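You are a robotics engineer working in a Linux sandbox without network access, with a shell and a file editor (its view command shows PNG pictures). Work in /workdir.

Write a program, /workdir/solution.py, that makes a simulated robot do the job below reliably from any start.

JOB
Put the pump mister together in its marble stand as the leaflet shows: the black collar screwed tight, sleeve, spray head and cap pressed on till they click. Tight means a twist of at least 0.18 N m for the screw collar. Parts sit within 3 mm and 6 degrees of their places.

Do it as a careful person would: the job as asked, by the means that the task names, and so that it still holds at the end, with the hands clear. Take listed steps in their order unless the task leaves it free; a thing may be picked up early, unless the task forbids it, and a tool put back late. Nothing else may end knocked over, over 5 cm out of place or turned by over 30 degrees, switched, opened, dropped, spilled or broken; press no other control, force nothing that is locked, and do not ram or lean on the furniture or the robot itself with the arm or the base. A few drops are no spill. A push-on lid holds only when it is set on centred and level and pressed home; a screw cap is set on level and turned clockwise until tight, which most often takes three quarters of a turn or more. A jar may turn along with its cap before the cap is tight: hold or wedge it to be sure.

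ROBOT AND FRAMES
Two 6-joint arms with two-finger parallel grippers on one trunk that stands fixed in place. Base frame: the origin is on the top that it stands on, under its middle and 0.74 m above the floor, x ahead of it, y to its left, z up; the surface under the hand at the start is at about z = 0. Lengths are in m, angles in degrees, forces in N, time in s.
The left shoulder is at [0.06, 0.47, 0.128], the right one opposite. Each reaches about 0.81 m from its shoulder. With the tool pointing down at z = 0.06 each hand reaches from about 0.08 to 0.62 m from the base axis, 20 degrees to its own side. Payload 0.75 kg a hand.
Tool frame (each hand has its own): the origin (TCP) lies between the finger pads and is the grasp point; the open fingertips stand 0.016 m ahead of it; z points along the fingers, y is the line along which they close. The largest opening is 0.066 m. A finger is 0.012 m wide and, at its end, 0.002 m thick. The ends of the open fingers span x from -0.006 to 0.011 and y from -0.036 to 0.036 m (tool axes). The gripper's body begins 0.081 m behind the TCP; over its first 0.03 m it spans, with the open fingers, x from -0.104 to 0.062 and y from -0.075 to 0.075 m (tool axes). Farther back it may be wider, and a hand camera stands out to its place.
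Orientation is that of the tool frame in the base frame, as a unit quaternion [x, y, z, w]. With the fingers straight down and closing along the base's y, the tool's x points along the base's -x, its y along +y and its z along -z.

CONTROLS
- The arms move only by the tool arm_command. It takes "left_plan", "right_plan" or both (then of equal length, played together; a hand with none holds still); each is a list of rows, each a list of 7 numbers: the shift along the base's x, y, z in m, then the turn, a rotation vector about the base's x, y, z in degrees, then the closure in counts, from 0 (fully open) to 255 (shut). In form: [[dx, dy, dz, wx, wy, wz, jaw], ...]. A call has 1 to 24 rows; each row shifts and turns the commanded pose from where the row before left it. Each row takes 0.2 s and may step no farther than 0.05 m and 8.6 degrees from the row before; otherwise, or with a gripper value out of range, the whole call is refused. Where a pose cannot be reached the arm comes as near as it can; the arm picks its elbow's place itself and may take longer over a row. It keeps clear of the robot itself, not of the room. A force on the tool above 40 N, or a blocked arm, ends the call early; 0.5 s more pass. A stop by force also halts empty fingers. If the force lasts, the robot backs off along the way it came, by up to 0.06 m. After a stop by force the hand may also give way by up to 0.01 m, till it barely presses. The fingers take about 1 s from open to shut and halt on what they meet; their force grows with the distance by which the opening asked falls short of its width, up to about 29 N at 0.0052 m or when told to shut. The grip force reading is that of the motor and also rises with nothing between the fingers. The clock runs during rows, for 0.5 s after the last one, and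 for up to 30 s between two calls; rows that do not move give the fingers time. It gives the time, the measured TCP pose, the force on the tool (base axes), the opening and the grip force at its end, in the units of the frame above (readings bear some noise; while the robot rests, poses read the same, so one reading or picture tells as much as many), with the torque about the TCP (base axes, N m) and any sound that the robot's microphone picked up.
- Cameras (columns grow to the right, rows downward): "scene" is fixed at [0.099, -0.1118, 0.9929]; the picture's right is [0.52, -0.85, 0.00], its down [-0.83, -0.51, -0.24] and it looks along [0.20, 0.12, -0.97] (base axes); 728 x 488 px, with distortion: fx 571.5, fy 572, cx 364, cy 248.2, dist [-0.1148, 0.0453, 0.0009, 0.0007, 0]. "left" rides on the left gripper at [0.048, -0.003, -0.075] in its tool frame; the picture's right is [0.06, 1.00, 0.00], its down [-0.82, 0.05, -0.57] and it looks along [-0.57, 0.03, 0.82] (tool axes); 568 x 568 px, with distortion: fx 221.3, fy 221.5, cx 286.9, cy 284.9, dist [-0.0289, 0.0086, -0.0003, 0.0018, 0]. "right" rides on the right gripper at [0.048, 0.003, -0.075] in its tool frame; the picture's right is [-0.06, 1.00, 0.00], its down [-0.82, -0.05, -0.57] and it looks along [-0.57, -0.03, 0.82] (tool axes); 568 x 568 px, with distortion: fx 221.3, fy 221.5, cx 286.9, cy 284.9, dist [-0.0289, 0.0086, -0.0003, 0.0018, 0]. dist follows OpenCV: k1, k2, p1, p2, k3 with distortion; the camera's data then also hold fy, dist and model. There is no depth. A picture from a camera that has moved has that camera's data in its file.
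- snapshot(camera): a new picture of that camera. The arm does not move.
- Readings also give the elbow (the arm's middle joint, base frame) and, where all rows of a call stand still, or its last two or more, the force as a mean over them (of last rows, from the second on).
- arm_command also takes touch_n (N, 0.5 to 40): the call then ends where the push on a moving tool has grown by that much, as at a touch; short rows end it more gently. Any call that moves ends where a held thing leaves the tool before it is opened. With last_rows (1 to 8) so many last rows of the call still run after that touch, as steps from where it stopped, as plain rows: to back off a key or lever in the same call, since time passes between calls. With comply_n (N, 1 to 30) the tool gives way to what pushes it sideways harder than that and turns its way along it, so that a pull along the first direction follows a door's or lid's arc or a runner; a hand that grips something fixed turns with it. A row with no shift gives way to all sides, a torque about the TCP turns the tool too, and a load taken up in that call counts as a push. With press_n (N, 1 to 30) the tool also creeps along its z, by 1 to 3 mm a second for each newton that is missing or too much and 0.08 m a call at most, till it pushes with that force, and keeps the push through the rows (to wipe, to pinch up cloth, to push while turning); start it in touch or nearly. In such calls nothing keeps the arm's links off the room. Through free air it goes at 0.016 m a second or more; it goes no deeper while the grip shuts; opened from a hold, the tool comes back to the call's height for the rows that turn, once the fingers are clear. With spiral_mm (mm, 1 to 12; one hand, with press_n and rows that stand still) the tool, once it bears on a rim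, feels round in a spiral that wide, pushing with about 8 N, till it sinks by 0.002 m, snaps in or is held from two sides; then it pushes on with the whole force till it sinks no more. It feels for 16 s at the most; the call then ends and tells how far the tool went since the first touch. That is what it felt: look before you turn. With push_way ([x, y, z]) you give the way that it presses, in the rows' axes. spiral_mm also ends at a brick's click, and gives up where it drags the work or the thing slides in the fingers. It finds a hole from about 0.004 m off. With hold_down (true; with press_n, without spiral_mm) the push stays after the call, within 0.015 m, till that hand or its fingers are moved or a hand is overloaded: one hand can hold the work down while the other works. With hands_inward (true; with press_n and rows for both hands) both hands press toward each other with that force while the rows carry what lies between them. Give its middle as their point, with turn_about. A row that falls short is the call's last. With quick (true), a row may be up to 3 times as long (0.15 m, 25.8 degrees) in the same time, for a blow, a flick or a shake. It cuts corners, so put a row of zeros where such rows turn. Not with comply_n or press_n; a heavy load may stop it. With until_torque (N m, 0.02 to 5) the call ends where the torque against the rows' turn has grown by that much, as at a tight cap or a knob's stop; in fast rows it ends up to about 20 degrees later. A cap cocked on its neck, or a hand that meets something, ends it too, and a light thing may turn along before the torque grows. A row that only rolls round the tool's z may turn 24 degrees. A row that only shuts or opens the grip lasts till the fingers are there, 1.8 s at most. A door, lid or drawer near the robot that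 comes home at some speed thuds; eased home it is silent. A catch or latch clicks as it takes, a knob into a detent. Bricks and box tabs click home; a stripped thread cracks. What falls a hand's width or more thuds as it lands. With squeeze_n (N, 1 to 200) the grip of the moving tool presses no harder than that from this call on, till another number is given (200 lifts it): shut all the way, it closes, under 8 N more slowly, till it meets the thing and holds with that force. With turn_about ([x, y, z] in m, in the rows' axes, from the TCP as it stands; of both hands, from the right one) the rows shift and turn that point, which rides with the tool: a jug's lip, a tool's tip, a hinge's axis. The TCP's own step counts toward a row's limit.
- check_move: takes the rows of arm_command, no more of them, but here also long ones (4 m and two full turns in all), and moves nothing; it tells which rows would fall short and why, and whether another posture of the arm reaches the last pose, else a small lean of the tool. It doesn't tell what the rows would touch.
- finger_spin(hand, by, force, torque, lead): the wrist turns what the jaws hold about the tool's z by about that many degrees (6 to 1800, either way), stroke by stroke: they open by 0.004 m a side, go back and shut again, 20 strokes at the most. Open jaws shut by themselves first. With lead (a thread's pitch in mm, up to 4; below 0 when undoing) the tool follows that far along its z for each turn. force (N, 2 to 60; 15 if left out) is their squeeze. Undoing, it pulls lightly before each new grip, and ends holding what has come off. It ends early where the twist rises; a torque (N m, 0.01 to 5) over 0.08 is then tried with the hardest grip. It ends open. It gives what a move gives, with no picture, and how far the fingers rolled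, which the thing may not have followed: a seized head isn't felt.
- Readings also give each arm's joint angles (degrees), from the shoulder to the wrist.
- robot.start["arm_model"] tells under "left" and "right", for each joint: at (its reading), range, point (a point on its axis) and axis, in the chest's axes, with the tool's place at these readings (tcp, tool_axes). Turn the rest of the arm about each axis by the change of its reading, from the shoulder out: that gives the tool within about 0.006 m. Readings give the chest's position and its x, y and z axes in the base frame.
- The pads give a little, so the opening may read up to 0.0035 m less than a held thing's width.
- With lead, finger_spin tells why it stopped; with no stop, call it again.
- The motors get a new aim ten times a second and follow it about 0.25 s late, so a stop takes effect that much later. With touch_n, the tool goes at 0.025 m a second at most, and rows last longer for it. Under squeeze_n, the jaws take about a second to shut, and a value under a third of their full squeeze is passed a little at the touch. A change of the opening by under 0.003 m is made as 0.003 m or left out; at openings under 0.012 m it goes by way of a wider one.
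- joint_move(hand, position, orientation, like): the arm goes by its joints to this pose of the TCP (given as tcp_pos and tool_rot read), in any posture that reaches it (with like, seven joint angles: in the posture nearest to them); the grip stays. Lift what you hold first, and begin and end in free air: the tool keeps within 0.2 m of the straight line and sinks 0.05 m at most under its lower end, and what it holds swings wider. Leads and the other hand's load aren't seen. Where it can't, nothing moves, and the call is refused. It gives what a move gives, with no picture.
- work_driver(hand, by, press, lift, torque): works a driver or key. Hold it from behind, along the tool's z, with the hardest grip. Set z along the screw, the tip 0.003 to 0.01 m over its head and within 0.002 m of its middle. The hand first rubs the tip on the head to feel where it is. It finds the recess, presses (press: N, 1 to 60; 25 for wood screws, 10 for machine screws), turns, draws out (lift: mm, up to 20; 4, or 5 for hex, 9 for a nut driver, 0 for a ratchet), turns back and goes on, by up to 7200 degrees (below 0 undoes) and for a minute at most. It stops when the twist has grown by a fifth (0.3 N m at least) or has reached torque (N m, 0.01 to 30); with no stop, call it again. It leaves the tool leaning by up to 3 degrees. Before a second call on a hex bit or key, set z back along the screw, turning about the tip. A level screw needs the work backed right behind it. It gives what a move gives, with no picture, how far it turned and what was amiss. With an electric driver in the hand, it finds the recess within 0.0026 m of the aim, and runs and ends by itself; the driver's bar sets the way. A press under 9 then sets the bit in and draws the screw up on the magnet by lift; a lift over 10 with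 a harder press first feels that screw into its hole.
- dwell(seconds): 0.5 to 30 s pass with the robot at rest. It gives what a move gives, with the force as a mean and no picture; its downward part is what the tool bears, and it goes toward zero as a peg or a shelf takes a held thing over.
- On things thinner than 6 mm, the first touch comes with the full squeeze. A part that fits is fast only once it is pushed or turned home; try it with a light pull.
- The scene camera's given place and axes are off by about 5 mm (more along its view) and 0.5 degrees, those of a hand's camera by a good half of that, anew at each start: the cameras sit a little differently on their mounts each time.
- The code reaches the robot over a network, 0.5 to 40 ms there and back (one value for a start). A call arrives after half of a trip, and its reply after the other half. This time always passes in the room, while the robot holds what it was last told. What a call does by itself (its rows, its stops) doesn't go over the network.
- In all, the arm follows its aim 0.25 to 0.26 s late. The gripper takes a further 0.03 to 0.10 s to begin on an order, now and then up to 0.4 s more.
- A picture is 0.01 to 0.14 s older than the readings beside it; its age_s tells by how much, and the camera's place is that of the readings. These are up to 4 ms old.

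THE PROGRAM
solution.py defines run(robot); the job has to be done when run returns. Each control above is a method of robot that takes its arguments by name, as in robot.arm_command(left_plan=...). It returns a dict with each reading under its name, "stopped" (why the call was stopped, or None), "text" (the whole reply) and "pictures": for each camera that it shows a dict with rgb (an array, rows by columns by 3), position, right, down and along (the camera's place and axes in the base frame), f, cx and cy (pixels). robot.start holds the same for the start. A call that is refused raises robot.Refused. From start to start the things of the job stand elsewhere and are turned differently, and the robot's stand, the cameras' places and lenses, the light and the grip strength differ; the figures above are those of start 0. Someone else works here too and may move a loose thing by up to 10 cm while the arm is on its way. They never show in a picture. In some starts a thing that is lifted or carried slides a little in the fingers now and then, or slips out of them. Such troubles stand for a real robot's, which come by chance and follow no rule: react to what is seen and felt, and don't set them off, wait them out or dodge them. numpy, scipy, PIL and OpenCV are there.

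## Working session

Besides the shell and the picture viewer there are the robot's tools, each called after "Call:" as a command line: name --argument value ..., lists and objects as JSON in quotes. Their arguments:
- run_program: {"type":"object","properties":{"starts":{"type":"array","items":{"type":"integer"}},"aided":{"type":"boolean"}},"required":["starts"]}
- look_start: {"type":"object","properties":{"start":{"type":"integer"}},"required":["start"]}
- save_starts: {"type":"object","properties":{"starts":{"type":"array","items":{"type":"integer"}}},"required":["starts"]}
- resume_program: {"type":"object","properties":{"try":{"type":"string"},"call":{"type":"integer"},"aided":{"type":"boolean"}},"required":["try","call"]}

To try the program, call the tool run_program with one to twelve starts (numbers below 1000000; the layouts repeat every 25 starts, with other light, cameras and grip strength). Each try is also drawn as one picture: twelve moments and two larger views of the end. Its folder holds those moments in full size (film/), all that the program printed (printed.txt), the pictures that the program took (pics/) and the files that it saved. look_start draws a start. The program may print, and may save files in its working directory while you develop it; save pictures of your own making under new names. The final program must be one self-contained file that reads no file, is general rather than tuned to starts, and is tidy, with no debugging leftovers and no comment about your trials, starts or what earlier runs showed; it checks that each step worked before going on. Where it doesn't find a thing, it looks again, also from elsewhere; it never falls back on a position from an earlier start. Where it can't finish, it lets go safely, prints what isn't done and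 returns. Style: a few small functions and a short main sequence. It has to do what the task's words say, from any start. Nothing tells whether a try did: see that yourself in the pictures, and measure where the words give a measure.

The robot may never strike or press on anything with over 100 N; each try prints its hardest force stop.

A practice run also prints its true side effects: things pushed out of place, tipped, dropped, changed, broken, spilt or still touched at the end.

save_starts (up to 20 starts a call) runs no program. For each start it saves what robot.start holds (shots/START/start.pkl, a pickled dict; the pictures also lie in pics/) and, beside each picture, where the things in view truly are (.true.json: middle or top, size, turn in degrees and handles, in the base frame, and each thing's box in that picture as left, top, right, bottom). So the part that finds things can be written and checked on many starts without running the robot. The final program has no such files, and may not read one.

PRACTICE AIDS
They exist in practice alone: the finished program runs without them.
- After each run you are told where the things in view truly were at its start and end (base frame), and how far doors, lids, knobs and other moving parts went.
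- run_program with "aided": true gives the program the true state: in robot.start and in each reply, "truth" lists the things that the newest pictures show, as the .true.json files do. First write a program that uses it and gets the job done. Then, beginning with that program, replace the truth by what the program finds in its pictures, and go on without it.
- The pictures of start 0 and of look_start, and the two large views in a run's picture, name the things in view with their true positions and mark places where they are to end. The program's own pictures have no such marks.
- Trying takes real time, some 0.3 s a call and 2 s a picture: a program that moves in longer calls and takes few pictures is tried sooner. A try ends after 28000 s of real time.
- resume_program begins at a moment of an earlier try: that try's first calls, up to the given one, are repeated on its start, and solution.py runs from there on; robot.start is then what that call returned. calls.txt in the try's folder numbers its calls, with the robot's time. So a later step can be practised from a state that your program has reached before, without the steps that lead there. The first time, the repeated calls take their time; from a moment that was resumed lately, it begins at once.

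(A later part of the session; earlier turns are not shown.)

```bash
cd /workdir && ls && wc -l src/*.py && cat src/a_base.py src/b_arm.py
```

```text
__pycache__
build.py
built.py
colours.pkl
common.py
dev.py
efit.py
exp.py
harness.py
kin.py
last.py
mont.py
off.py
old
pics
poses.pkl
runs
shots
solution.py
src
start0
t1.py
t10.py
t11.py
t12.py
t2.py
t3.py
t4.py
t5.py
t6.py
t7.py
t8.py
t9.py
tab.py
v
vis.py
   80 src/a_base.py
  162 src/b_arm.py
  108 src/c_view.py
  227 src/d_cell.py
   56 src/e_shape.py
  240 src/f_parts.py
  166 src/g_plan.py
   43 src/h_work.py
 1082 total
"""Puts the pump mister together in its marble stand.

The arms' readings are several degrees off, so the program first calibrates both arms
and all cameras against the work board. Each part is then found by its colour, measured
by its edges, picked up, measured again in the hand, set in its place and checked.
Lengths are in metres and angles in radians unless a name says otherwise.
"""
from dataclasses import dataclass

import cv2
import numpy as np
from numpy.linalg import inv, norm
from scipy.ndimage import gaussian_filter, gaussian_filter1d
from scipy.spatial import KDTree
from scipy.spatial.transform import Rotation

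MM = 0.001
DEG = np.pi / 180
X, Y, Z = np.eye(3)


class Trouble(Exception):
    """A step did not work; the text says why."""


# ---------------------------------------------------------------- poses (4 x 4)

def pose(rotation, position=(0, 0, 0)):
    result = np.zeros(np.broadcast_shapes(np.shape(rotation)[:-2], np.shape(position)[:-1]) + (4, 4))
    result[..., :3, :3], result[..., :3, 3], result[..., 3, 3] = rotation, position, 1
    return result


def shift(position):
    return pose(np.eye(3), position)


def turn(axis, angle):
    """Rotation about an axis through the origin; an array of angles gives a stack."""
    angle = np.asarray(angle, float)
    vectors = angle.reshape(-1, 1) * axis
    return pose(Rotation.from_rotvec(vectors).as_matrix().reshape(angle.shape + (3, 3)))


def nudge(twist):
    """Pose for a small shift and rotation vector."""
    return pose(Rotation.from_rotvec(twist[3:]).as_matrix(), twist[:3])


def difference(goal, start):
    """Shift and rotation vector, in base axes, that lead from one pose to another."""
    rotation = Rotation.from_matrix(goal[:3, :3] @ start[:3, :3].T)
    return np.r_[goal[:3, 3] - start[:3, 3], rotation.as_rotvec()]


def adjoint(frame):
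    """Turns a twist in the frame's own axes into a twist about the base origin."""
    rotation, result = frame[:3, :3], np.zeros((6, 6))
    result[:3, :3] = result[3:, 3:] = rotation
    result[:3, 3:] = np.cross(frame[:3, 3], rotation.T).T
    return result


def carry(frame, points):
    """Points given in a frame, or in each of a stack of frames, as seen from outside it."""
    origin = frame[:3, 3] if frame.ndim == 2 else frame[:, None, :3, 3]
    return points @ np.swapaxes(frame[..., :3, :3], -1, -2) + origin


def unit(vectors):
    return vectors / (norm(vectors, axis=-1, keepdims=True) + 1e-12)


def heading(vector):
    return np.arctan2(vector[1], vector[0])


def leaning(position, azimuth, tilt, roll=0.0):
    """Tool pose that points down, leans toward an azimuth and is rolled about itself."""
    return shift(position) @ turn(Z, azimuth) @ turn(Y, np.pi - tilt) @ turn(Z, roll)


# ---------------------------------------------------------------- arms

JOINT_LOW = np.array([-150, -70, 24, -110, 14, -168]) * DEG
JOINT_HIGH = np.array([150, 66, 165, 110, 120, 168]) * DEG
JOINT_FRICTION = np.array([0.1, 0.64, 0.48, 0.15, 0.16, 0.17]) * DEG
JOINT_SAG = np.array([0, -2.0, -1.3, -3.5, -3.5, 0]) * DEG   # per metre of lever
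MAX_GAP = 0.066


def jaw_for(gap):
    return round(float(np.interp(gap, (0, 0.0099, 0.05, MAX_GAP), (255, 220, 60, 0))))


class Arm:
    """One arm: its kinematics, its calibration and its friction-aware motion."""

    def __init__(self, robot, side):
        self.robot, self.side = robot, side
        model = robot.start["arm_model"][side]
        shoulder, elbow, wrist = np.array(model["point"])[[1, 3, 5]]
        upper = elbow - shoulder
        self.shoulder = shoulder + robot.start["chest position"]
        self.links = norm(upper), norm(wrist - elbow), norm(model["tcp"] - wrist)
        self.crank = np.arccos(upper[2] / norm(upper)) - model["at"][1] * DEG
        self.error = np.zeros(18)           # joint zeros, base place, camera mount
        self.jaw = self.slip = 0
        self.load = self.hold = None        # the part in the hand and its pose in the tool frame
        self.read(robot.start)
        self.mount = inv(self.chain(self.q)[0]) @ camera_pose(robot.start["pictures"][side])
        self.command = self.q + self.sag(self.q)    # best estimate of the motors' aim

    def chain(self, q):
        """Nominal tool pose and the joints' twists for these joint angles."""
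        upper, fore, hand = self.links
        crank = upper * np.array([np.sin(self.crank), 0, np.cos(self.crank)])
        frame, twists = shift(self.shoulder), []
        for axis, angle, link in zip((Z, Y, Y, Z, Y, Z), q,
                                     (0 * Z, crank, fore * Z, 0 * Z, 0 * Z, hand * Z)):
            twists.append(adjoint(frame)[:, 3:] @ axis)
            frame = frame @ turn(axis, angle) @ shift(link)
        return frame, np.array(twists).T

    def unchain(self, tool):
        """Joint angles for nominal tool poses; out of reach, the arm comes out straight."""
        upper, fore, hand = self.links
        x, y, z = np.moveaxis(tool[..., :3, 3] - hand * tool[..., :3, 2] - self.shoulder, -1, 0)
        span, slope = np.sqrt(x * x + y * y + z * z), np.arctan2(np.hypot(x, y), z)
        rise = np.arccos(np.clip((upper ** 2 + span ** 2 - fore ** 2) / (2 * upper * span), -1, 1))
        fall = np.arccos(np.clip((fore ** 2 + span ** 2 - upper ** 2) / (2 * fore * span), -1, 1))
        waist, lift = np.arctan2(y, x), slope - rise - self.crank
        m = turn(Y, -slope - fall) @ turn(Z, -waist) @ tool
        return np.stack([waist, lift, slope + fall - lift, np.arctan2(m[..., 1, 2], m[..., 0, 2]),
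                         np.arccos(np.clip(m[..., 2, 2], -1, 1)),
                         np.arctan2(m[..., 2, 1], -m[..., 2, 0])], -1)

    def base(self):
        return shift(self.shoulder) @ nudge(self.error[6:12]) @ shift(-self.shoulder)

    def tool(self, q=None):
        """True tool pose, now or at the given joint readings."""
        return self.base() @ self.chain((self.q if q is None else q) + self.error[:6])[0]

    def joints(self, tool):
        """Joint readings at which the tool truly has this pose."""
        return self.unchain(inv(self.base()) @ tool) - self.error[:6]

    def slack(self, tools):
        """How far the joints stay inside their working range; negative if out of reach."""
        q = self.joints(tools)
        return np.minimum(q - JOINT_LOW, JOINT_HIGH - q).min(-1)

    def jacobian(self, q, point=None):
        tool, twists = self.chain(q)
        return adjoint(shift(-(tool[:3, 3] if point is None else point))) @ twists

    def sag(self, q):
        """Extra command that the hand's weight calls for."""
        middle = carry(self.chain(q)[0], np.array([-0.02, 0, -0.1]))
        return -JOINT_SAG * self.jacobian(q, middle)[2]

    def read(self, reply):
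        self.reply = reply
        rotation = Rotation.from_quat(reply[self.side + "_tool_rot"]).as_matrix()
        self.q = self.unchain(pose(rotation, reply[self.side + "_tcp_pos"]))
        self.gap = reply[self.side + "_finger_gap"]
        self.force = np.array(reply[self.side + "_ft_force"])
        if self.load:
            self.load.pose = self.tool() @ self.hold

    def rows(self, command, pace):
        """Rows that take the commanded pose along a straight line to a new command."""
        start, end = self.chain(self.command)[0], self.chain(command)[0]
        line = end[:3, 3] - start[:3, 3]
        swing = np.abs(command - self.command).sum()
        count = int(max(norm(line) / pace, swing / (pace / 0.045 * 14 * DEG))) + 1
        while True:
            path = [self.chain(q)[0] for q in np.linspace(self.command, command, count + 1)]
            turns = [difference(b, a)[3:] / DEG for a, b in zip(path, path[1:])]
            if max(map(norm, turns)) < 8.4:
                self.command = command
                return [[*line / count, *w, self.jaw] for w in turns]
            count += 1

    def play(self, rows, **options):
        for first in range(0, len(rows), 24):
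            plan = np.array(rows[first:first + 24], float).tolist()
            self.read(self.robot.arm_command(**{self.side + "_plan": plan}, **options))
            if self.reply["stopped"]:
                self.command = self.q + self.sag(self.q)
                return False
        return True

    def rest(self, count=1):
        return [[0, 0, 0, 0, 0, 0, self.jaw]] * count

    def lead(self, q, start):
        """The command that brings the joints from one reading to another."""
        return q + self.sag(q) + JOINT_FRICTION * np.clip((q - start) / (0.04 * DEG), -1, 1)

    def learn(self, before):
        """Update the estimate of the command from where the joints came to rest in free air."""
        free = self.q + self.sag(self.q)
        possible = np.clip(self.command, free - 1.3 * JOINT_FRICTION, free + 1.3 * JOINT_FRICTION)
        moved = np.abs(self.q - before) > 0.15 * DEG
        self.command = possible + 0.6 * moved * (self.lead(self.q, before) - possible)
        self.slip = self.command[0] - self.q[0]

    def move(self, *tools, pace=0.045, settle=2):
        """Move through true tool poses in free air."""
        rows, q = [], self.q
        for tool in tools:
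            before, q = q, self.joints(tool)
            rows += self.rows(self.lead(q, before), pace)
        if not self.play(rows + self.rest(settle)):
            raise Trouble(f"the {self.side} arm was stopped: {self.reply['stopped']}")
        self.learn(before)

    def step_down(self, tool, point, drop):
        """One step down that steers a point of the hand over its place at this tool pose."""
        miss = difference(tool @ shift(point), self.tool() @ shift(point))
        miss = np.r_[0.7 * np.clip(miss[:2], -3 * MM, 3 * MM), -drop, 0.4 * miss[3:]]
        step = np.linalg.solve(self.jacobian(self.q, carry(self.chain(self.q)[0], point)), miss)
        if abs(step[0]) > 0.015 * DEG:      # take up the play of the waist's friction
            step[0] += np.sign(step[0]) * max(JOINT_FRICTION[0] - np.sign(step[0]) * self.slip, 0)
        before = self.q[0]
        self.play(self.rows(self.command + step, 0.004) + self.rest())
        self.slip = np.clip(self.slip + step[0] - self.q[0] + before, -JOINT_FRICTION[0], JOINT_FRICTION[0])

    def sink(self, tool, point, height):
        """Come down in free air, step by step, to a height over a tool pose."""
        for _ in range(25):
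            way = carry(self.tool(), point)[2] - carry(tool, point)[2] - height
            if way < 0.6 * MM:
                break
            self.step_down(tool, point, np.clip(0.5 * way, min(way, 2 * MM), 10 * MM))

    def grip(self, gap, **options):
        """Open or shut the fingers to this gap and wait for them."""
        self.jaw = jaw_for(gap)
        self.play(self.rest(3), **options)
```

```bash
cd /workdir && cat src/c_view.py src/d_cell.py src/e_shape.py
```

```text
# ---------------------------------------------------------------- pictures

def camera_pose(picture):
    axes = np.c_[picture["right"], picture["down"], picture["along"]]
    return pose(Rotation.from_matrix(axes).as_matrix(), picture["position"])


class View:
    """One picture, the pose of the camera that took it and where both hands were."""

    def __init__(self, picture, arm=None, arms=()):
        self.arm, self.given = arm, camera_pose(picture)
        self.focal = np.array([picture["f"], picture.get("fy", picture["f"])])
        self.centre = np.array([picture["cx"], picture["cy"]])
        self.lens = np.array(picture.get("dist", np.zeros(5)), float)
        self.rgb = cv2.GaussianBlur(picture["rgb"].astype(np.float32), (0, 0), 0.7)
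        self.light = self.rgb.mean(2)
        self.warmth = (self.rgb[..., 0] - self.rgb[..., 2]) / (self.light + 25)
        self.size = np.array(self.light.shape[::-1])
        self.grey = np.full(3, np.median(self.light))   # the board's colour in this picture
        self.hidden = np.zeros(self.light.shape, np.uint8)
        self.hands = {each: (each.q, each.gap) for each in arms}
        self.sightings = []
        self.place(self.given)
        if arm:
            self.hands[arm] = arm.unchain(self.given @ inv(arm.mount)), arm.gap

    def place(self, camera):
        self.camera, self.eye = camera, camera[:3, 3]

    def project(self, points):
        """Pixels of base-frame points; points far outside the view land at (-1000, -1000)."""
        local = (points - self.eye) @ self.camera[:3, :3]
        ahead = local[..., 2] > 0.35 * norm(local, axis=-1)
        x, y = np.moveaxis(local[..., :2] / np.where(ahead, local[..., 2], 1)[..., None], -1, 0)
        k1, k2, p1, p2, k3 = self.lens
        r2 = x * x + y * y
        radial = 1 + r2 * (k1 + r2 * (k2 + r2 * k3))
        flat = np.stack([x * radial + 2 * p1 * x * y + p2 * (r2 + 2 * x * x),
                         y * radial + 2 * p2 * x * y + p1 * (r2 + 2 * y * y)], -1)
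        return np.where(ahead[..., None], flat * self.focal + self.centre, -1000.0)

    def inside(self, pixels, margin=4):
        return ((pixels >= margin) & (pixels < self.size - margin - 1)).all(-1)

    def sees(self, pixels):
        """Which pixels lie in the picture and not on a gripper."""
        spots = np.clip(pixels.round().astype(int), 0, self.size - 1)
        return self.inside(pixels) & (self.hidden[spots[..., 1], spots[..., 0]] == 0)

    def tint(self, rgb):
        """Redness, yellowness and brightness of colours, each zero for the board's grey."""
        red, green, blue = np.moveaxis(np.log(rgb / self.grey + 0.03), -1, 0)
        return red - green, green - blue, (red + green + blue) / 3

    def across(self, points, outward, along):
        """Pixels of edge points, and unit steps across the edge toward its outer side."""
        pixels = self.project(points)
        tangent = unit(self.project(points + 1e-5 * along) - pixels)
        normal = np.c_[tangent[:, 1], -tangent[:, 0]]
        side = ((self.project(points + 1e-5 * outward) - pixels) * normal).sum(1)
        return pixels, normal * np.where(side < 0, -1, 1)[:, None]

    def leverage(self, points, normals):
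        """How far edge points move across their edge for a twist about the base origin."""
        pixels = self.project(points)
        slope = np.stack([((self.project(points + 1e-5 * axis) - pixels) * normals).sum(1)
                          for axis in (X, Y, Z)], 1) / 1e-5
        return np.c_[slope, np.cross(points, slope)]


def sample(image, pixels):
    grid = pixels.astype(np.float32)
    return cv2.remap(image, grid[..., 0], grid[..., 1], cv2.INTER_LINEAR,
                     borderMode=cv2.BORDER_REPLICATE)


def profiles(image, pixels, normals, reach):
    """Offsets along each normal, the image's slope there, and its values before and behind."""
    offsets = np.arange(-reach - 3, reach + 3.01, 0.5)
    line = pixels[:, None] + normals[:, None] * offsets[:, None]
    aside = normals[:, None, ::-1] * (1.0, -1.0)
    values = sum(sample(image, line + k * aside) for k in (-1, 0, 1)) / 3
    slope = 2 * gaussian_filter1d(values, 1.3, axis=1, order=1)
    return offsets[5:-5], slope[:, 5:-5], values[:, 1:-9], values[:, 9:-1]


def peaks(offsets, strength, favour=1.0):
    """Place and worth of each row's best peak; near and favoured ones are preferred."""
    middle, worth = strength[:, 1:-1], (strength * favour)[:, 1:-1]
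    worth = worth * ((middle >= strength[:, :-2]) & (middle >= strength[:, 2:]))
    near = np.exp(-0.6 * (offsets[1:-1] / offsets[-1]) ** 2)
    rows, best = np.arange(len(strength)), np.argmax(worth * near, 1)
    low, top, high = (strength[rows, best + k] for k in range(3))
    fine = np.clip(0.5 * (low - high) / np.minimum(low - 2 * top + high, -1e-9), -1, 1)
    return offsets[best + 1] + 0.5 * fine, worth[rows, best]


def robust_step(design, miss, prior, offset, reach, trust=1.0):
    """Least-squares step that ignores stray edges, and the weight that each edge got."""
    step = np.zeros(design.shape[1])
    for scale in np.geomspace(max(reach / 2, 0.8), max(reach / 8, 0.8), 6):
        weight = 1 / (1 + ((miss - design @ step) / scale) ** 2) ** 2
        weighted = design.T * weight * trust / (1.5 * scale) ** 2
        step = np.linalg.solve(weighted @ design + prior, weighted @ miss - prior @ offset)
    return step, weight


# ---------------------------------------------------------------- the work cell

BOARD_SIZE = np.array([0.289, 0.459, 0.012])
STAND_SIZE = np.array([0.12, 0.12, 0.036])
POCKET_SIZE = np.array([0.045, 0.045, 0.036])
# Outline of a finger's tip in the tool frame, with y counted from the pad outward.
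FINGERTIP = np.array([[15.2, 17.1, -18.5], [8.5, 0.2, 16.9],
                      [-1.6, 0.0, 16.3], [-21.3, 5.5, -36.9]]) * MM
FINGER_ROOT = np.array([[16.1, 35.9, -30.4], [25, 6.9, -45], [13, 52, -42],
                        [21.5, 6.3, -60.8], [-20, 8.2, -71], [-5, 36, -71]]) * MM
ARM_DOUBT = np.r_[np.array([1.5, 1, 1, 4, 2, 4]) * DEG, [5 * MM] * 3, [0.6 * DEG] * 3,
                  [3 * MM] * 3, [0.3 * DEG] * 3]
SCENE_DOUBT = np.r_[[6 * MM] * 3, [0.6 * DEG] * 3]
PLACE_DOUBT = np.array([20 * MM, 20 * MM, 4 * DEG])
PLANAR = [0, 1, 5]


def rim_of_box(size, count, corner):
    """Points on the top edges of a box that stands on the origin, with outward normals."""
    outward = np.repeat([X, Y, -X, -Y], count, 0)
    along = np.cross(Z, outward)
    spread = np.tile(np.linspace(-1, 1, count), 4)[:, None]
    return outward * size / 2 + along * (size / 2 - corner) * spread + Z * size, outward, along


def finger_edges(gap):
    """Points on the outline of both fingertips, with outward normals and directions."""
    points, outward, along = [], [], []
    for side in (-1, 1):
        corners = (FINGERTIP + Y * gap / 2) * (1, side, 1)
        for k, share, out in ((0, np.linspace(0, 0.85, 10), X), (1, np.linspace(0.2, 0.8, 4), -side * Y),
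                              (2, np.linspace(0.06, 1, 14), -side * Y)):
            way = corners[k + 1] - corners[k]
            points += list(corners[k] + share[:, None] * way)
            outward += [out] * len(share)
            along += [unit(way)] * len(share)
    return np.array(points), np.array(outward), np.array(along)


class Cell:
    """The robot, the board and the stand, all calibrated against each other."""

    def __init__(self, robot):
        self.robot = robot
        self.arms = self.left, self.right = Arm(robot, "left"), Arm(robot, "right")
        self.error = np.zeros(48)           # both arms, scene camera, board, stand
        self.left.error, self.right.error = self.error[:18], self.error[18:36]
        self.doubt = np.r_[ARM_DOUBT, ARM_DOUBT, SCENE_DOUBT, PLACE_DOUBT, PLACE_DOUBT]
        self.guess = {}                     # first estimates of the board's and stand's poses
        self.things = []                    # the stand, the pump's holder and the parts

    def other(self, arm):
        return self.right if arm is self.left else self.left

    def obstacles(self, skip=None):
        return [thing for thing in self.things if thing is not skip and thing.pose is not None]

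    def fixture(self, name):
        """Pose of the middle of the underside of the board or the stand."""
        twist = np.zeros(6)
        twist[PLANAR] = self.error[42:45] if name == "board" else self.error[45:48]
        return self.guess[name] @ nudge(twist)

    def look(self, arm=None):
        """A new view from a hand's camera, or from the scene camera."""
        name = arm.side if arm else "scene"
        view = View(self.robot.snapshot(camera=name)["pictures"][name], arm, self.arms)
        self.aim(view)
        self.cover(view)
        if self.guess:
            self.balance(view)
        return view

    def aim(self, view):
        """Give a view its true camera pose; returns that pose's slope along the errors."""
        slope, arm = np.zeros((6, 48)), view.arm
        if not arm:
            view.place(view.given @ nudge(self.error[36:42]))
            slope[:, 36:42] = adjoint(view.camera)
            return slope
        nominal, twists = arm.chain(view.hands[arm][0] + arm.error[:6])
        view.tool = arm.base() @ nominal
        view.place(view.tool @ arm.mount @ nudge(arm.error[12:]))
        first = 0 if arm is self.left else 18
        slope[:, first:first + 18] = np.c_[twists, adjoint(shift(arm.shoulder)), adjoint(view.camera)]
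        return slope

    def cover(self, view):
        """Mark the pixels of a view that show a finger or the camera's own gripper."""
        mask = np.zeros_like(view.hidden)
        mask[int(0.83 * len(mask)):] = bool(view.arm)
        for arm, (q, gap) in view.hands.items():
            for side in (-1, 1):
                corners = (np.r_[FINGERTIP, FINGER_ROOT] + Y * gap / 2) * (1, side, 1)
                pixels = view.project(carry(arm.tool(q), corners)).round().astype(np.int32)
                pixels = pixels[pixels[:, 0] != -1000]
                if len(pixels):
                    cv2.fillConvexPoly(mask, cv2.convexHull(pixels), 1)
        view.hidden = cv2.dilate(mask, np.ones((5, 5)))

    def balance(self, view):
        """Take a view's white balance and exposure from the bare board."""
        spots = (np.mgrid[-9:10, -9:10, 20:21].T.reshape(-1, 3) / 20) * BOARD_SIZE
        pixels = view.project(carry(self.fixture("board"), spots[norm(spots, axis=1) > 0.1]))
        seen = view.sees(pixels)
        if seen.sum() > 12:
            view.grey = np.median(sample(view.rgb, pixels[None])[0, seen], 0)

    def frame(self, name, view):
        return view.tool if name == "fingers" else self.fixture(name)

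    def sight(self, view, name, reach):
        """Find the edges of the board, the stand or the fingers near where they should be."""
        frame = self.frame(name, view)
        if name == "fingers":
            model, image, least = finger_edges(view.hands[view.arm][1]), view.light, 4
        elif name == "board":
            model, image, least = rim_of_box(BOARD_SIZE, 50, 15 * MM), view.warmth, 0.03
        else:
            model, image, least = rim_of_box(STAND_SIZE, 20, 12 * MM), view.light, 2.5
        points, outward, along = carry(frame, model[0]), *(m @ frame[:3, :3].T for m in model[1:])
        pixels, normals = view.across(points, outward, along)
        offset, strength = peaks(*profiles(image, pixels, normals, reach)[:2])
        found = pixels + normals * offset[:, None]
        good = (view.inside if name == "fingers" else view.sees)(found) & (strength > least)
        if name == "stand":
            good &= ((view.eye - points) * outward).sum(1) < -2 * MM
        view.sightings.append((name, model[0][good], found[good], normals[good]))

    def equations(self, view):
        """Slopes along the errors, and misses in pixels, of all that a view has sighted."""
        slope = self.aim(view)
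        for name, local, found, normals in view.sightings:
            frame, motion = self.frame(name, view), -slope
            if name == "fingers":
                motion[:, np.arange(48) % 18 < 12] = 0
            else:
                first = 42 if name == "board" else 45
                motion[:, first:first + 3] = adjoint(frame)[:, PLANAR]
            points = carry(frame, local)
            yield (view.leverage(points, normals) @ motion,
                   ((found - view.project(points)) * normals).sum(1))

    def calibrate(self, views, reaches, names=("board", "stand", "fingers")):
        """Fit all errors to the views, searching for their edges ever more closely."""
        for reach in reaches:
            for view in views:
                self.aim(view)
                self.cover(view)
                view.sightings = []
                for name in names:
                    if name != "fingers" or view.arm:
                        self.sight(view, name, reach)
            design, miss = map(np.concatenate, zip(*(
                pair for view in views for pair in self.equations(view))))
            self.error += robust_step(design, miss, np.diag(self.doubt ** -2), self.error, reach)[0]
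        for view in views:
            self.aim(view)
            self.balance(view)


def from_above(views, grid, feature):
    """A picture feature averaged over the views at these points; zero where none sees them."""
    total, count = np.zeros((2,) + grid.shape[:-1])
    for view in views:
        pixels = view.project(grid)
        seen = view.sees(pixels)
        values = sample(feature(view), pixels)
        low, high = np.percentile(values[seen], (3, 60)) if seen.any() else (0, 1)
        total += seen * (np.clip((values - low) / (high - low + 1e-6), 0, 1) - 0.5)
        count += seen
    return total / np.maximum(count, 1)


def search_rectangle(views, size, middle, span, yaws, feature):
    """Rough pose of a rectangle inside which a picture feature is lower than around it."""
    steps = np.arange(-125, 126) * 4 * MM
    offsets = steps[:, None, None] * X + steps[:, None] * Y
    image, best = from_above(views, middle + Z * size + offsets, feature), (-np.inf,)
    for yaw in yaws:
        local = offsets @ turn(Z, yaw)[:3, :3]
        outside = (np.abs(local) - size / 2)[..., :2].max(-1)
        outer, inner = np.abs(outside - 0.01) < 0.01, np.abs(outside + 0.03) < 0.03
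        score = cv2.filter2D(image, -1, outer / outer.sum() - inner / inner.sum())
        score[(np.abs(local) > span)[..., :2].any(-1)] = -np.inf
        spot = np.unravel_index(score.argmax(), score.shape)
        if score[spot] > best[0]:
            best = score[spot], shift(middle + offsets[spot]) @ turn(Z, yaw)
    return best[1]


# Viewpoints of the right hand (x, y, z, lean and roll in degrees); the left's mirror them.
SURVEY = ((0.20, -0.30, 0.22, 0, 0), (0.36, -0.27, 0.20, 0, -50), (0.43, -0.14, 0.21, 12, -110),
          (0.34, -0.10, 0.19, 0, -30), (0.32, -0.02, 0.19, 35, 0), (0.33, -0.08, 0.20, 0, 65),
          (0.22, -0.03, 0.21, 10, 110), (0.17, -0.13, 0.21, 0, 25))
PARKED = (0.17, -0.33, 0.23, 0, 0)


def viewpoint(arm, x, y, z, lean, roll):
    side = 1 if arm.side == "right" else -1
    position = np.array([x, y * side, z])
    return leaning(position, heading(position - arm.shoulder), lean * DEG, roll * side * DEG)


def survey(cell):
    """Look at the board from many sides and calibrate both arms; returns the views."""
    views = []
    cell.left.move(viewpoint(cell.left, *PARKED), settle=0)
    for arm in (cell.right, cell.left):
        for spot in SURVEY:
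            arm.move(viewpoint(arm, *spot))
            views.append(cell.look(arm))
        arm.move(viewpoint(arm, *PARKED), settle=0)
    views.append(cell.look())
    board = search_rectangle(views, BOARD_SIZE, 0.35 * X, 0.2, np.arange(-90, 90, 3) * DEG,
                             lambda view: view.warmth)
    cell.guess["board"] = board
    cell.calibrate(views, (30, 30, 20, 12, 8, 4), ("board", "fingers"))
    stand = cell.fixture("board") @ shift(Z * BOARD_SIZE)
    for size, span in ((STAND_SIZE, (BOARD_SIZE - STAND_SIZE) / 2), (POCKET_SIZE, 0.04)):
        stand = search_rectangle(views, size, stand[:3, 3], span, [heading(stand[:3, 0])],
                                 lambda view: view.light)
    cell.guess["stand"] = stand
    cell.calibrate(views, (8, 4, 3, 3))
    return views


# ---------------------------------------------------------------- shapes and their edges

def section(height, width, corner=None, count=48):
    """Points round a circle, or round a square with rounded corners, and their normals."""
    outward = turn(Z, (np.arange(count) + 0.5) * 2 * np.pi / count)[:, :3, 0]
    corner = width if corner is None else corner
    points = (width - corner) * np.clip(2.2 * outward, -1, 1) + corner * outward + height * Z
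    return points, outward


class Shape:
    """A solid of stacked sections, each given as height, half width and corner radius in mm."""

    def __init__(self, outline, holes=()):
        self.outline = np.array([(*row, row[1])[:3] for row in outline]) * MM
        self.height, self.radius = np.ptp(self.outline[:, 0]), self.outline[:, 1].max()
        self.square = bool((self.outline[:, 1] > self.outline[:, 2]).any())
        self.middle = Z * self.outline[[0, -1], 0].mean()
        rings = [section(*row) for row in self.outline] + [section(*np.array(row) * MM) for row in holes]
        self.points, self.outward = map(np.concatenate, zip(*rings))
        self.along = np.concatenate([unit(np.roll(p, -1, 0) - np.roll(p, 1, 0)) for p, _ in rings])
        self.hole = np.arange(len(self.points)) >= 48 * len(outline)
        walls = [section(*row) for low, high in zip(self.outline, self.outline[1:])
                 if abs(high[1] - low[1]) < (high[0] - low[0]) / 4
                 for row in np.linspace(low, high, int((high[0] - low[0]) / (1.5 * MM)))[1:-1]]
        self.walls = np.array(walls).swapaxes(0, 1)

    def distance(self, points):
        """Roughly how far points in the shape's own frame lie outside it."""
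        heights, z = self.outline[:, 0], points[..., 2]
        width, corner = (np.interp(z, heights, self.outline[:, k]) for k in (1, 2))
        beyond = np.maximum(np.abs(points[..., :2]) - (width - corner)[..., None], 0)
        return np.maximum(norm(beyond, axis=-1) - corner, np.maximum(heights[0] - z, z - heights[-1]))

    def crosses(self, starts, rays):
        """Which rays, in the shape's own frame, pass through it ahead of their start."""
        size = norm([self.height / 2, 1.42 * self.radius])
        closest = ((self.middle - starts) * rays).sum(1)
        lengths = np.maximum(closest[:, None] + np.linspace(-size, size, 40), 1.5 * MM)
        return (self.distance(starts[:, None] + lengths[..., None] * rays[:, None]) < -0.15 * MM).any(1)

    def edges(self, eye):
        """Rims and sides seen from a point: places, normals, directions, and which are outline."""
        points, outward = self.walls
        rays = points - eye
        bearing = np.arctan2(np.cross(-eye, rays)[..., 2], rays[..., :2] @ -eye[:2])
        pick = np.tile(np.arange(len(points)), 2), np.r_[bearing.argmin(1), bearing.argmax(1)]
        points, outward = np.r_[self.points, points[pick]], np.r_[self.outward, outward[pick]]
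        along = np.r_[self.along, np.tile(Z, (len(pick[0]), 1))]
        hole = np.r_[self.hole, np.zeros(len(pick[0]), bool)]
        rays = unit(eye - points)
        seen = ~self.crosses(points, rays)
        outline = ~self.crosses(points + 0.8 * MM * outward - 0.1 * rays, rays) & ~hole
        return points[seen], outward[seen], along[seen], outline[seen], hole[seen]
```

```bash
cd /workdir && cat src/f_parts.py
```

```text
# ---------------------------------------------------------------- the parts

def ramp(value, low, high):
    return np.clip((value - low) / (high - low), 0, 1)


def teal(red, yellow, light):
    return ramp(0.55 * yellow - red, 0.05, 0.2)


def orange(red, yellow, light):
    return ramp(red, 0.3, 0.45) * ramp(yellow, 0.2, 0.35)


def gold(red, yellow, light):
    return ramp(yellow - 1.5 * red, 0.03, 0.12) * ramp(yellow, 0.25, 0.35)


def pink(red, yellow, light):
    return ramp(red - yellow, 0.12, 0.28) * ramp(yellow, 0.3, 0.2)


def black(red, yellow, light):
    return ramp(light, -0.35, -0.65) * ramp(np.hypot(red, yellow), 0.35, 0.2)


def white(red, yellow, light):
    return ramp(light, 0.1, 0.26) * ramp(np.hypot(red, yellow), 0.2, 0.1)


@dataclass(eq=False)
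class Part:
    name: str
    shape: Shape
    colour: object = None
    grip: float = 0             # height on the part at which the pads hold it, mm
    bite: float = 0             # how far the fingertips reach past that point, mm
    seat: float = 0             # height of its foot over the stand's foot when in place, mm
    entry: float = 0            # how far it slides into or over the work, mm
    pose: np.ndarray = None     # of the middle of its foot; None while it is not known

    @property
    def centre(self):
        return carry(self.pose, self.shape.middle)

    @property
    def width(self):
        return 2 * np.interp(self.grip * MM, *self.shape.outline.T[:2])


def make_parts():
    """The mister's parts in the leaflet's order."""
    return [
        Part("bottle", Shape([(0, 21.9, 4.5), (70.3, 21.9, 4.5), (72, 20.4, 3), (74.5, 10.9), (87, 10.9)], [(87, 8.4)]),
             teal, grip=54, bite=12, seat=13, entry=23),
        Part("neck bush", Shape([(0, 6.5), (9, 7.5), (9, 11.3), (16, 11.3)], [(14.8, 5)]),
             orange, grip=13, bite=3.5, seat=91, entry=9),
        Part("pump", Shape([(0, 1.9), (58, 1.9), (63, 4.6), (81.5, 4.6), (81.5, 10), (88.5, 10),
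                            (88.5, 2.7), (104, 2.7)]),
             white, grip=98.5, bite=6, seat=27, entry=81),
        Part("collar", Shape([(0, 14.3), (30, 14.3)], [(0, 12), (30, 4.1)]),
             black, grip=21, bite=9, seat=93, entry=38),
        Part("sleeve", Shape([(0, 19.9), (4, 19.9), (4, 16.2), (36, 16.2)], [(0, 15), (36, 8.75)]),
             gold, grip=24, bite=10, seat=89, entry=42),
        Part("spray head", Shape([(0, 7.2), (16, 7.2)], [(0.4, 3.3)]),
             pink, grip=11, bite=3.5, seat=122, entry=9),
        Part("cap", Shape([(0, 20), (56.6, 20)], [(0, 17)]),
             white, grip=40, bite=12, seat=91, entry=47),
    ]


STAND = Shape([(0, 60, 8), (36, 60, 8)], [(35.5, 23, 1)])
# The holder and what it leaves to be seen of the pump, both measured from the pump's foot.
HOLDER = Shape([(-6, 15, 2), (80, 15, 2)])
PUMP_TOP = Shape([(81.5, 10), (88.5, 10), (88.5, 2.7), (104, 2.7)])


# ---------------------------------------------------------------- measuring by edges

# How far a fit may shift (mm) and turn (degrees) a thing along and about its pivot's axes.
ANYWHERE = np.array([8, 8, 8, 10, 10, 10])
RESTING = np.array([4, 4, 0.2, 0.2, 0.2, 5])
IN_HAND = np.array([0.7, 0.5, 0.7, 0.2, 0.7, 0.5])
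SHIFTED = np.array([1.5, 1.5, 0.2, 0.01, 0.01, 0.01])


def match_edges(cell, part, view, reach):
    """For each visible edge: slopes along a twist, miss in pixels, weight, clearness, outline or not."""
    local, outward, along, outline, hole = part.shape.edges(carry(inv(part.pose), view.eye))
    points, rotation = carry(part.pose, local), part.pose[:3, :3]
    pixels, normals = view.across(points, outward @ rotation.T, along @ rotation.T)
    seen = view.sees(pixels) & ~blocked(cell, points, view.eye, part) & (outline | (reach < 5))
    if not seen.any():
        return np.zeros((0, 6)), *np.zeros((4, 0))
    offsets, slope, inner, outer = profiles(view.rgb, pixels[seen], normals[seen], reach)
    own, beyond = part.colour(*view.tint(inner)), part.colour(*view.tint(outer))
    favour = np.where(outline[seen, None], own * (1 - 0.7 * beyond), np.maximum(own, beyond))
    favour = np.where(hole[seen, None], beyond * (slope.sum(-1) > 0), favour)
    miss, worth = peaks(offsets, norm(slope, axis=-1) / view.grey.mean(), favour + 0.12)
    weight = np.minimum(0.12 / norm(points[seen] - view.eye, axis=1) * part.shape.radius / 0.015, 1)
    return view.leverage(points[seen], normals[seen]), miss, weight, ramp(worth, 0.004, 0.02), outline[seen]


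def blocked(cell, points, eye, part=None):
    """Which points lie behind some other thing as seen from the eye."""
    result = np.zeros(len(points), bool)
    for other in cell.obstacles(part):
        frame = inv(other.pose)
        starts = carry(frame, points)
        result |= other.shape.crosses(starts, unit(carry(frame, eye) - starts))
    return result


def fit(cell, parts, views, reaches, doubt=ANYWHERE, pivot=None):
    """Move parts as one till their edges match the views.

    Returns the share of the edges that were found, and the evidence for this pose.
    """
    pivot = shift(parts[-1].centre) if pivot is None else pivot
    firsts = [part.pose for part in parts]
    # Blur makes things look fatter or thinner, so each view's outline may be off as a whole.
    prior = np.diag(np.r_[doubt * np.repeat([MM, DEG], 3), np.full(len(views), 0.6)] ** -2)
    twist = np.zeros(len(prior))
    for reach in reaches:
        edges = [match_edges(cell, part, view, reach) for view in views for part in parts]
        which = np.repeat(np.arange(len(edges)) // len(parts), [len(each[1]) for each in edges])
        design, miss, weight, clear, outline = map(np.concatenate, zip(*edges))
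        design = np.c_[design @ adjoint(pivot), np.eye(len(views))[which] * outline[:, None]]
        step, _ = robust_step(design, miss, prior, twist, reach, weight * clear)
        twist[:6] += step[:6]
        for part, first in zip(parts, firsts):
            part.pose = pivot @ nudge(twist[:6]) @ inv(pivot) @ first
    found = weight @ (clear * ramp(np.abs(miss - design @ step), 1.3, 0.7))
    return found / (weight.sum() + 3), found - 0.5 * weight.sum()


# ---------------------------------------------------------------- finding

def blobs(cell, part, views, count=4):
    """Places at which the views agree on a patch of the part's colour and size."""
    grid = np.mgrid[0.02:0.6:0.005, -0.5:0.42:0.005, 0.008:0.125:0.011].transpose(3, 1, 2, 0)
    total, seeing = np.zeros((2,) + grid.shape[:-1])
    for view in views:
        pixels = view.project(grid)
        own = part.colour(*view.tint(view.rgb)).astype(np.float32)
        seen = view.sees(pixels)
        total += seen * sample(own, pixels.reshape(-1, *pixels.shape[2:])).reshape(seen.shape)
        seeing += seen
    vote, size = total / (seeing + 0.5), part.shape.radius / 0.005
    score = (gaussian_filter(vote, (0, size / 3, size / 3))
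             - gaussian_filter(vote, (0, 1.5 * size, 1.5 * size)))
    behind = carry(inv(cell.fixture("board")), grid)[..., 0] > BOARD_SIZE[0] / 2 + 5 * MM
    barred = behind | (clearance(cell, grid, part) < 3 * MM)
    vote[barred] = score[barred] = 0
    span = 0.6 * max(part.shape.height, 2 * part.shape.radius)
    for _ in range(count):
        best = np.unravel_index(score.argmax(), score.shape)
        if score[best] < 0.1:
            break
        spot, mass = grid[best], np.maximum(vote - 0.7 * vote[best], 0)
        for _ in range(3):
            near = norm(grid - spot, axis=-1) < span
            spot = np.average(grid[near], 0, mass[near] + 1e-9)
        yield spot
        score[norm((grid - grid[best])[..., :2], axis=-1) < span + 0.02] = 0


def rest_poses(cell, part, spot):
    """The ways in which a part may stand or lie at a spot."""
    shape, floor = part.shape, floor_under(cell, spot)
    standing = shift([*spot[:2], floor + shape.height / 2])
    lying = shift([*spot[:2], floor + shape.radius])
    if shape is PUMP_TOP:
        return [shift(spot - Z * height * MM) for height in (84, 90)]
    poses = [standing @ turn(Z, yaw) @ turn(X, flip) @ shift(-shape.middle)
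             for yaw in np.arange(4 if shape.square else 1) * np.pi / 8 for flip in (0, np.pi)]
    middle = Z * 80 * MM if part.name == "pump" else shape.middle
    return poses + [lying @ turn(Z, yaw) @ turn(Y, np.pi / 2) @ shift(-middle)
                    for yaw in np.arange(12) * np.pi / 6]


def floor_under(cell, spot):
    """Height of the table, the board or the stand under a point."""
    floor = 0
    for name, size in (("board", BOARD_SIZE), ("stand", STAND_SIZE)):
        if (np.abs(carry(inv(cell.fixture(name)), spot)[:2]) < size[:2] / 2).all():
            floor += size[2]
    return floor


def nearest_views(cell, part, views, spot, count):
    """The views that show a spot best."""
    probes = spot + part.shape.radius * np.r_[np.eye(3), -np.eye(3)[:2], [0 * Z]]
    def worth(view):
        clear = view.sees(view.project(probes)) & ~blocked(cell, probes, view.eye, part)
        return clear.mean() ** 2 / norm(view.eye - spot)
    return sorted(views, key=worth)[-count:]


def choose_pose(cell, part, views, poses, *freedom):
    """Fit each of these poses; returns share, evidence and pose of the most convincing."""
    for reaches in ((10, 6, 3), (5, 3, 2, 2)):
        trials = [(0, -np.inf, None)]
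        for part.pose in poses:
            share, evidence = fit(cell, [part], views, reaches, *freedom)
            if clearance(cell, carry(part.pose, part.shape.points), part).min() > -6 * MM:
                trials.append((share, evidence, part.pose))
        trials.sort(key=lambda trial: -trial[1])
        poses = [trial[2] for trial in trials[:-1][:3]]
    part.pose = trials[0][2]
    return trials[0]


def search(cell, part, views):
    """Look for a part in these views; its pose stays None if it isn't there."""
    best = 0.5, 0, None
    for spot in blobs(cell, part, views):
        near = nearest_views(cell, part, views, spot, 4)
        best = max(best, choose_pose(cell, part, near, rest_poses(cell, part, spot)),
                   key=lambda trial: trial[0])
        if best[0] > 0.7:
            break
    part.pose = None if best[2] is None else settled(cell, part, best[2])
    return best


def settled(cell, part, at):
    """A measured pose, set exactly upright or level on its support if it nearly is."""
    shape, centre = part.shape, carry(at, part.shape.middle)
    tilt, azimuth = np.arccos(np.clip(at[2, 2], -1, 1)), heading(at[:3, 2])
    spin = heading((turn(Y, -tilt) @ turn(Z, -azimuth) @ at)[:3, 0]) if shape.square else 0
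    quarters, floor = round(tilt / (np.pi / 2)), floor_under(cell, centre)
    resting = floor + (shape.radius if quarters == 1 else shape.height / 2)
    if abs(tilt - quarters * np.pi / 2) < (4 if quarters == 1 else 10) * DEG:
        tilt = quarters * np.pi / 2
        if abs(centre[2] - resting) < 3 * MM:
            centre[2] = resting
    return shift(centre) @ turn(Z, azimuth) @ turn(Y, tilt) @ turn(Z, spin) @ shift(-shape.middle)
```

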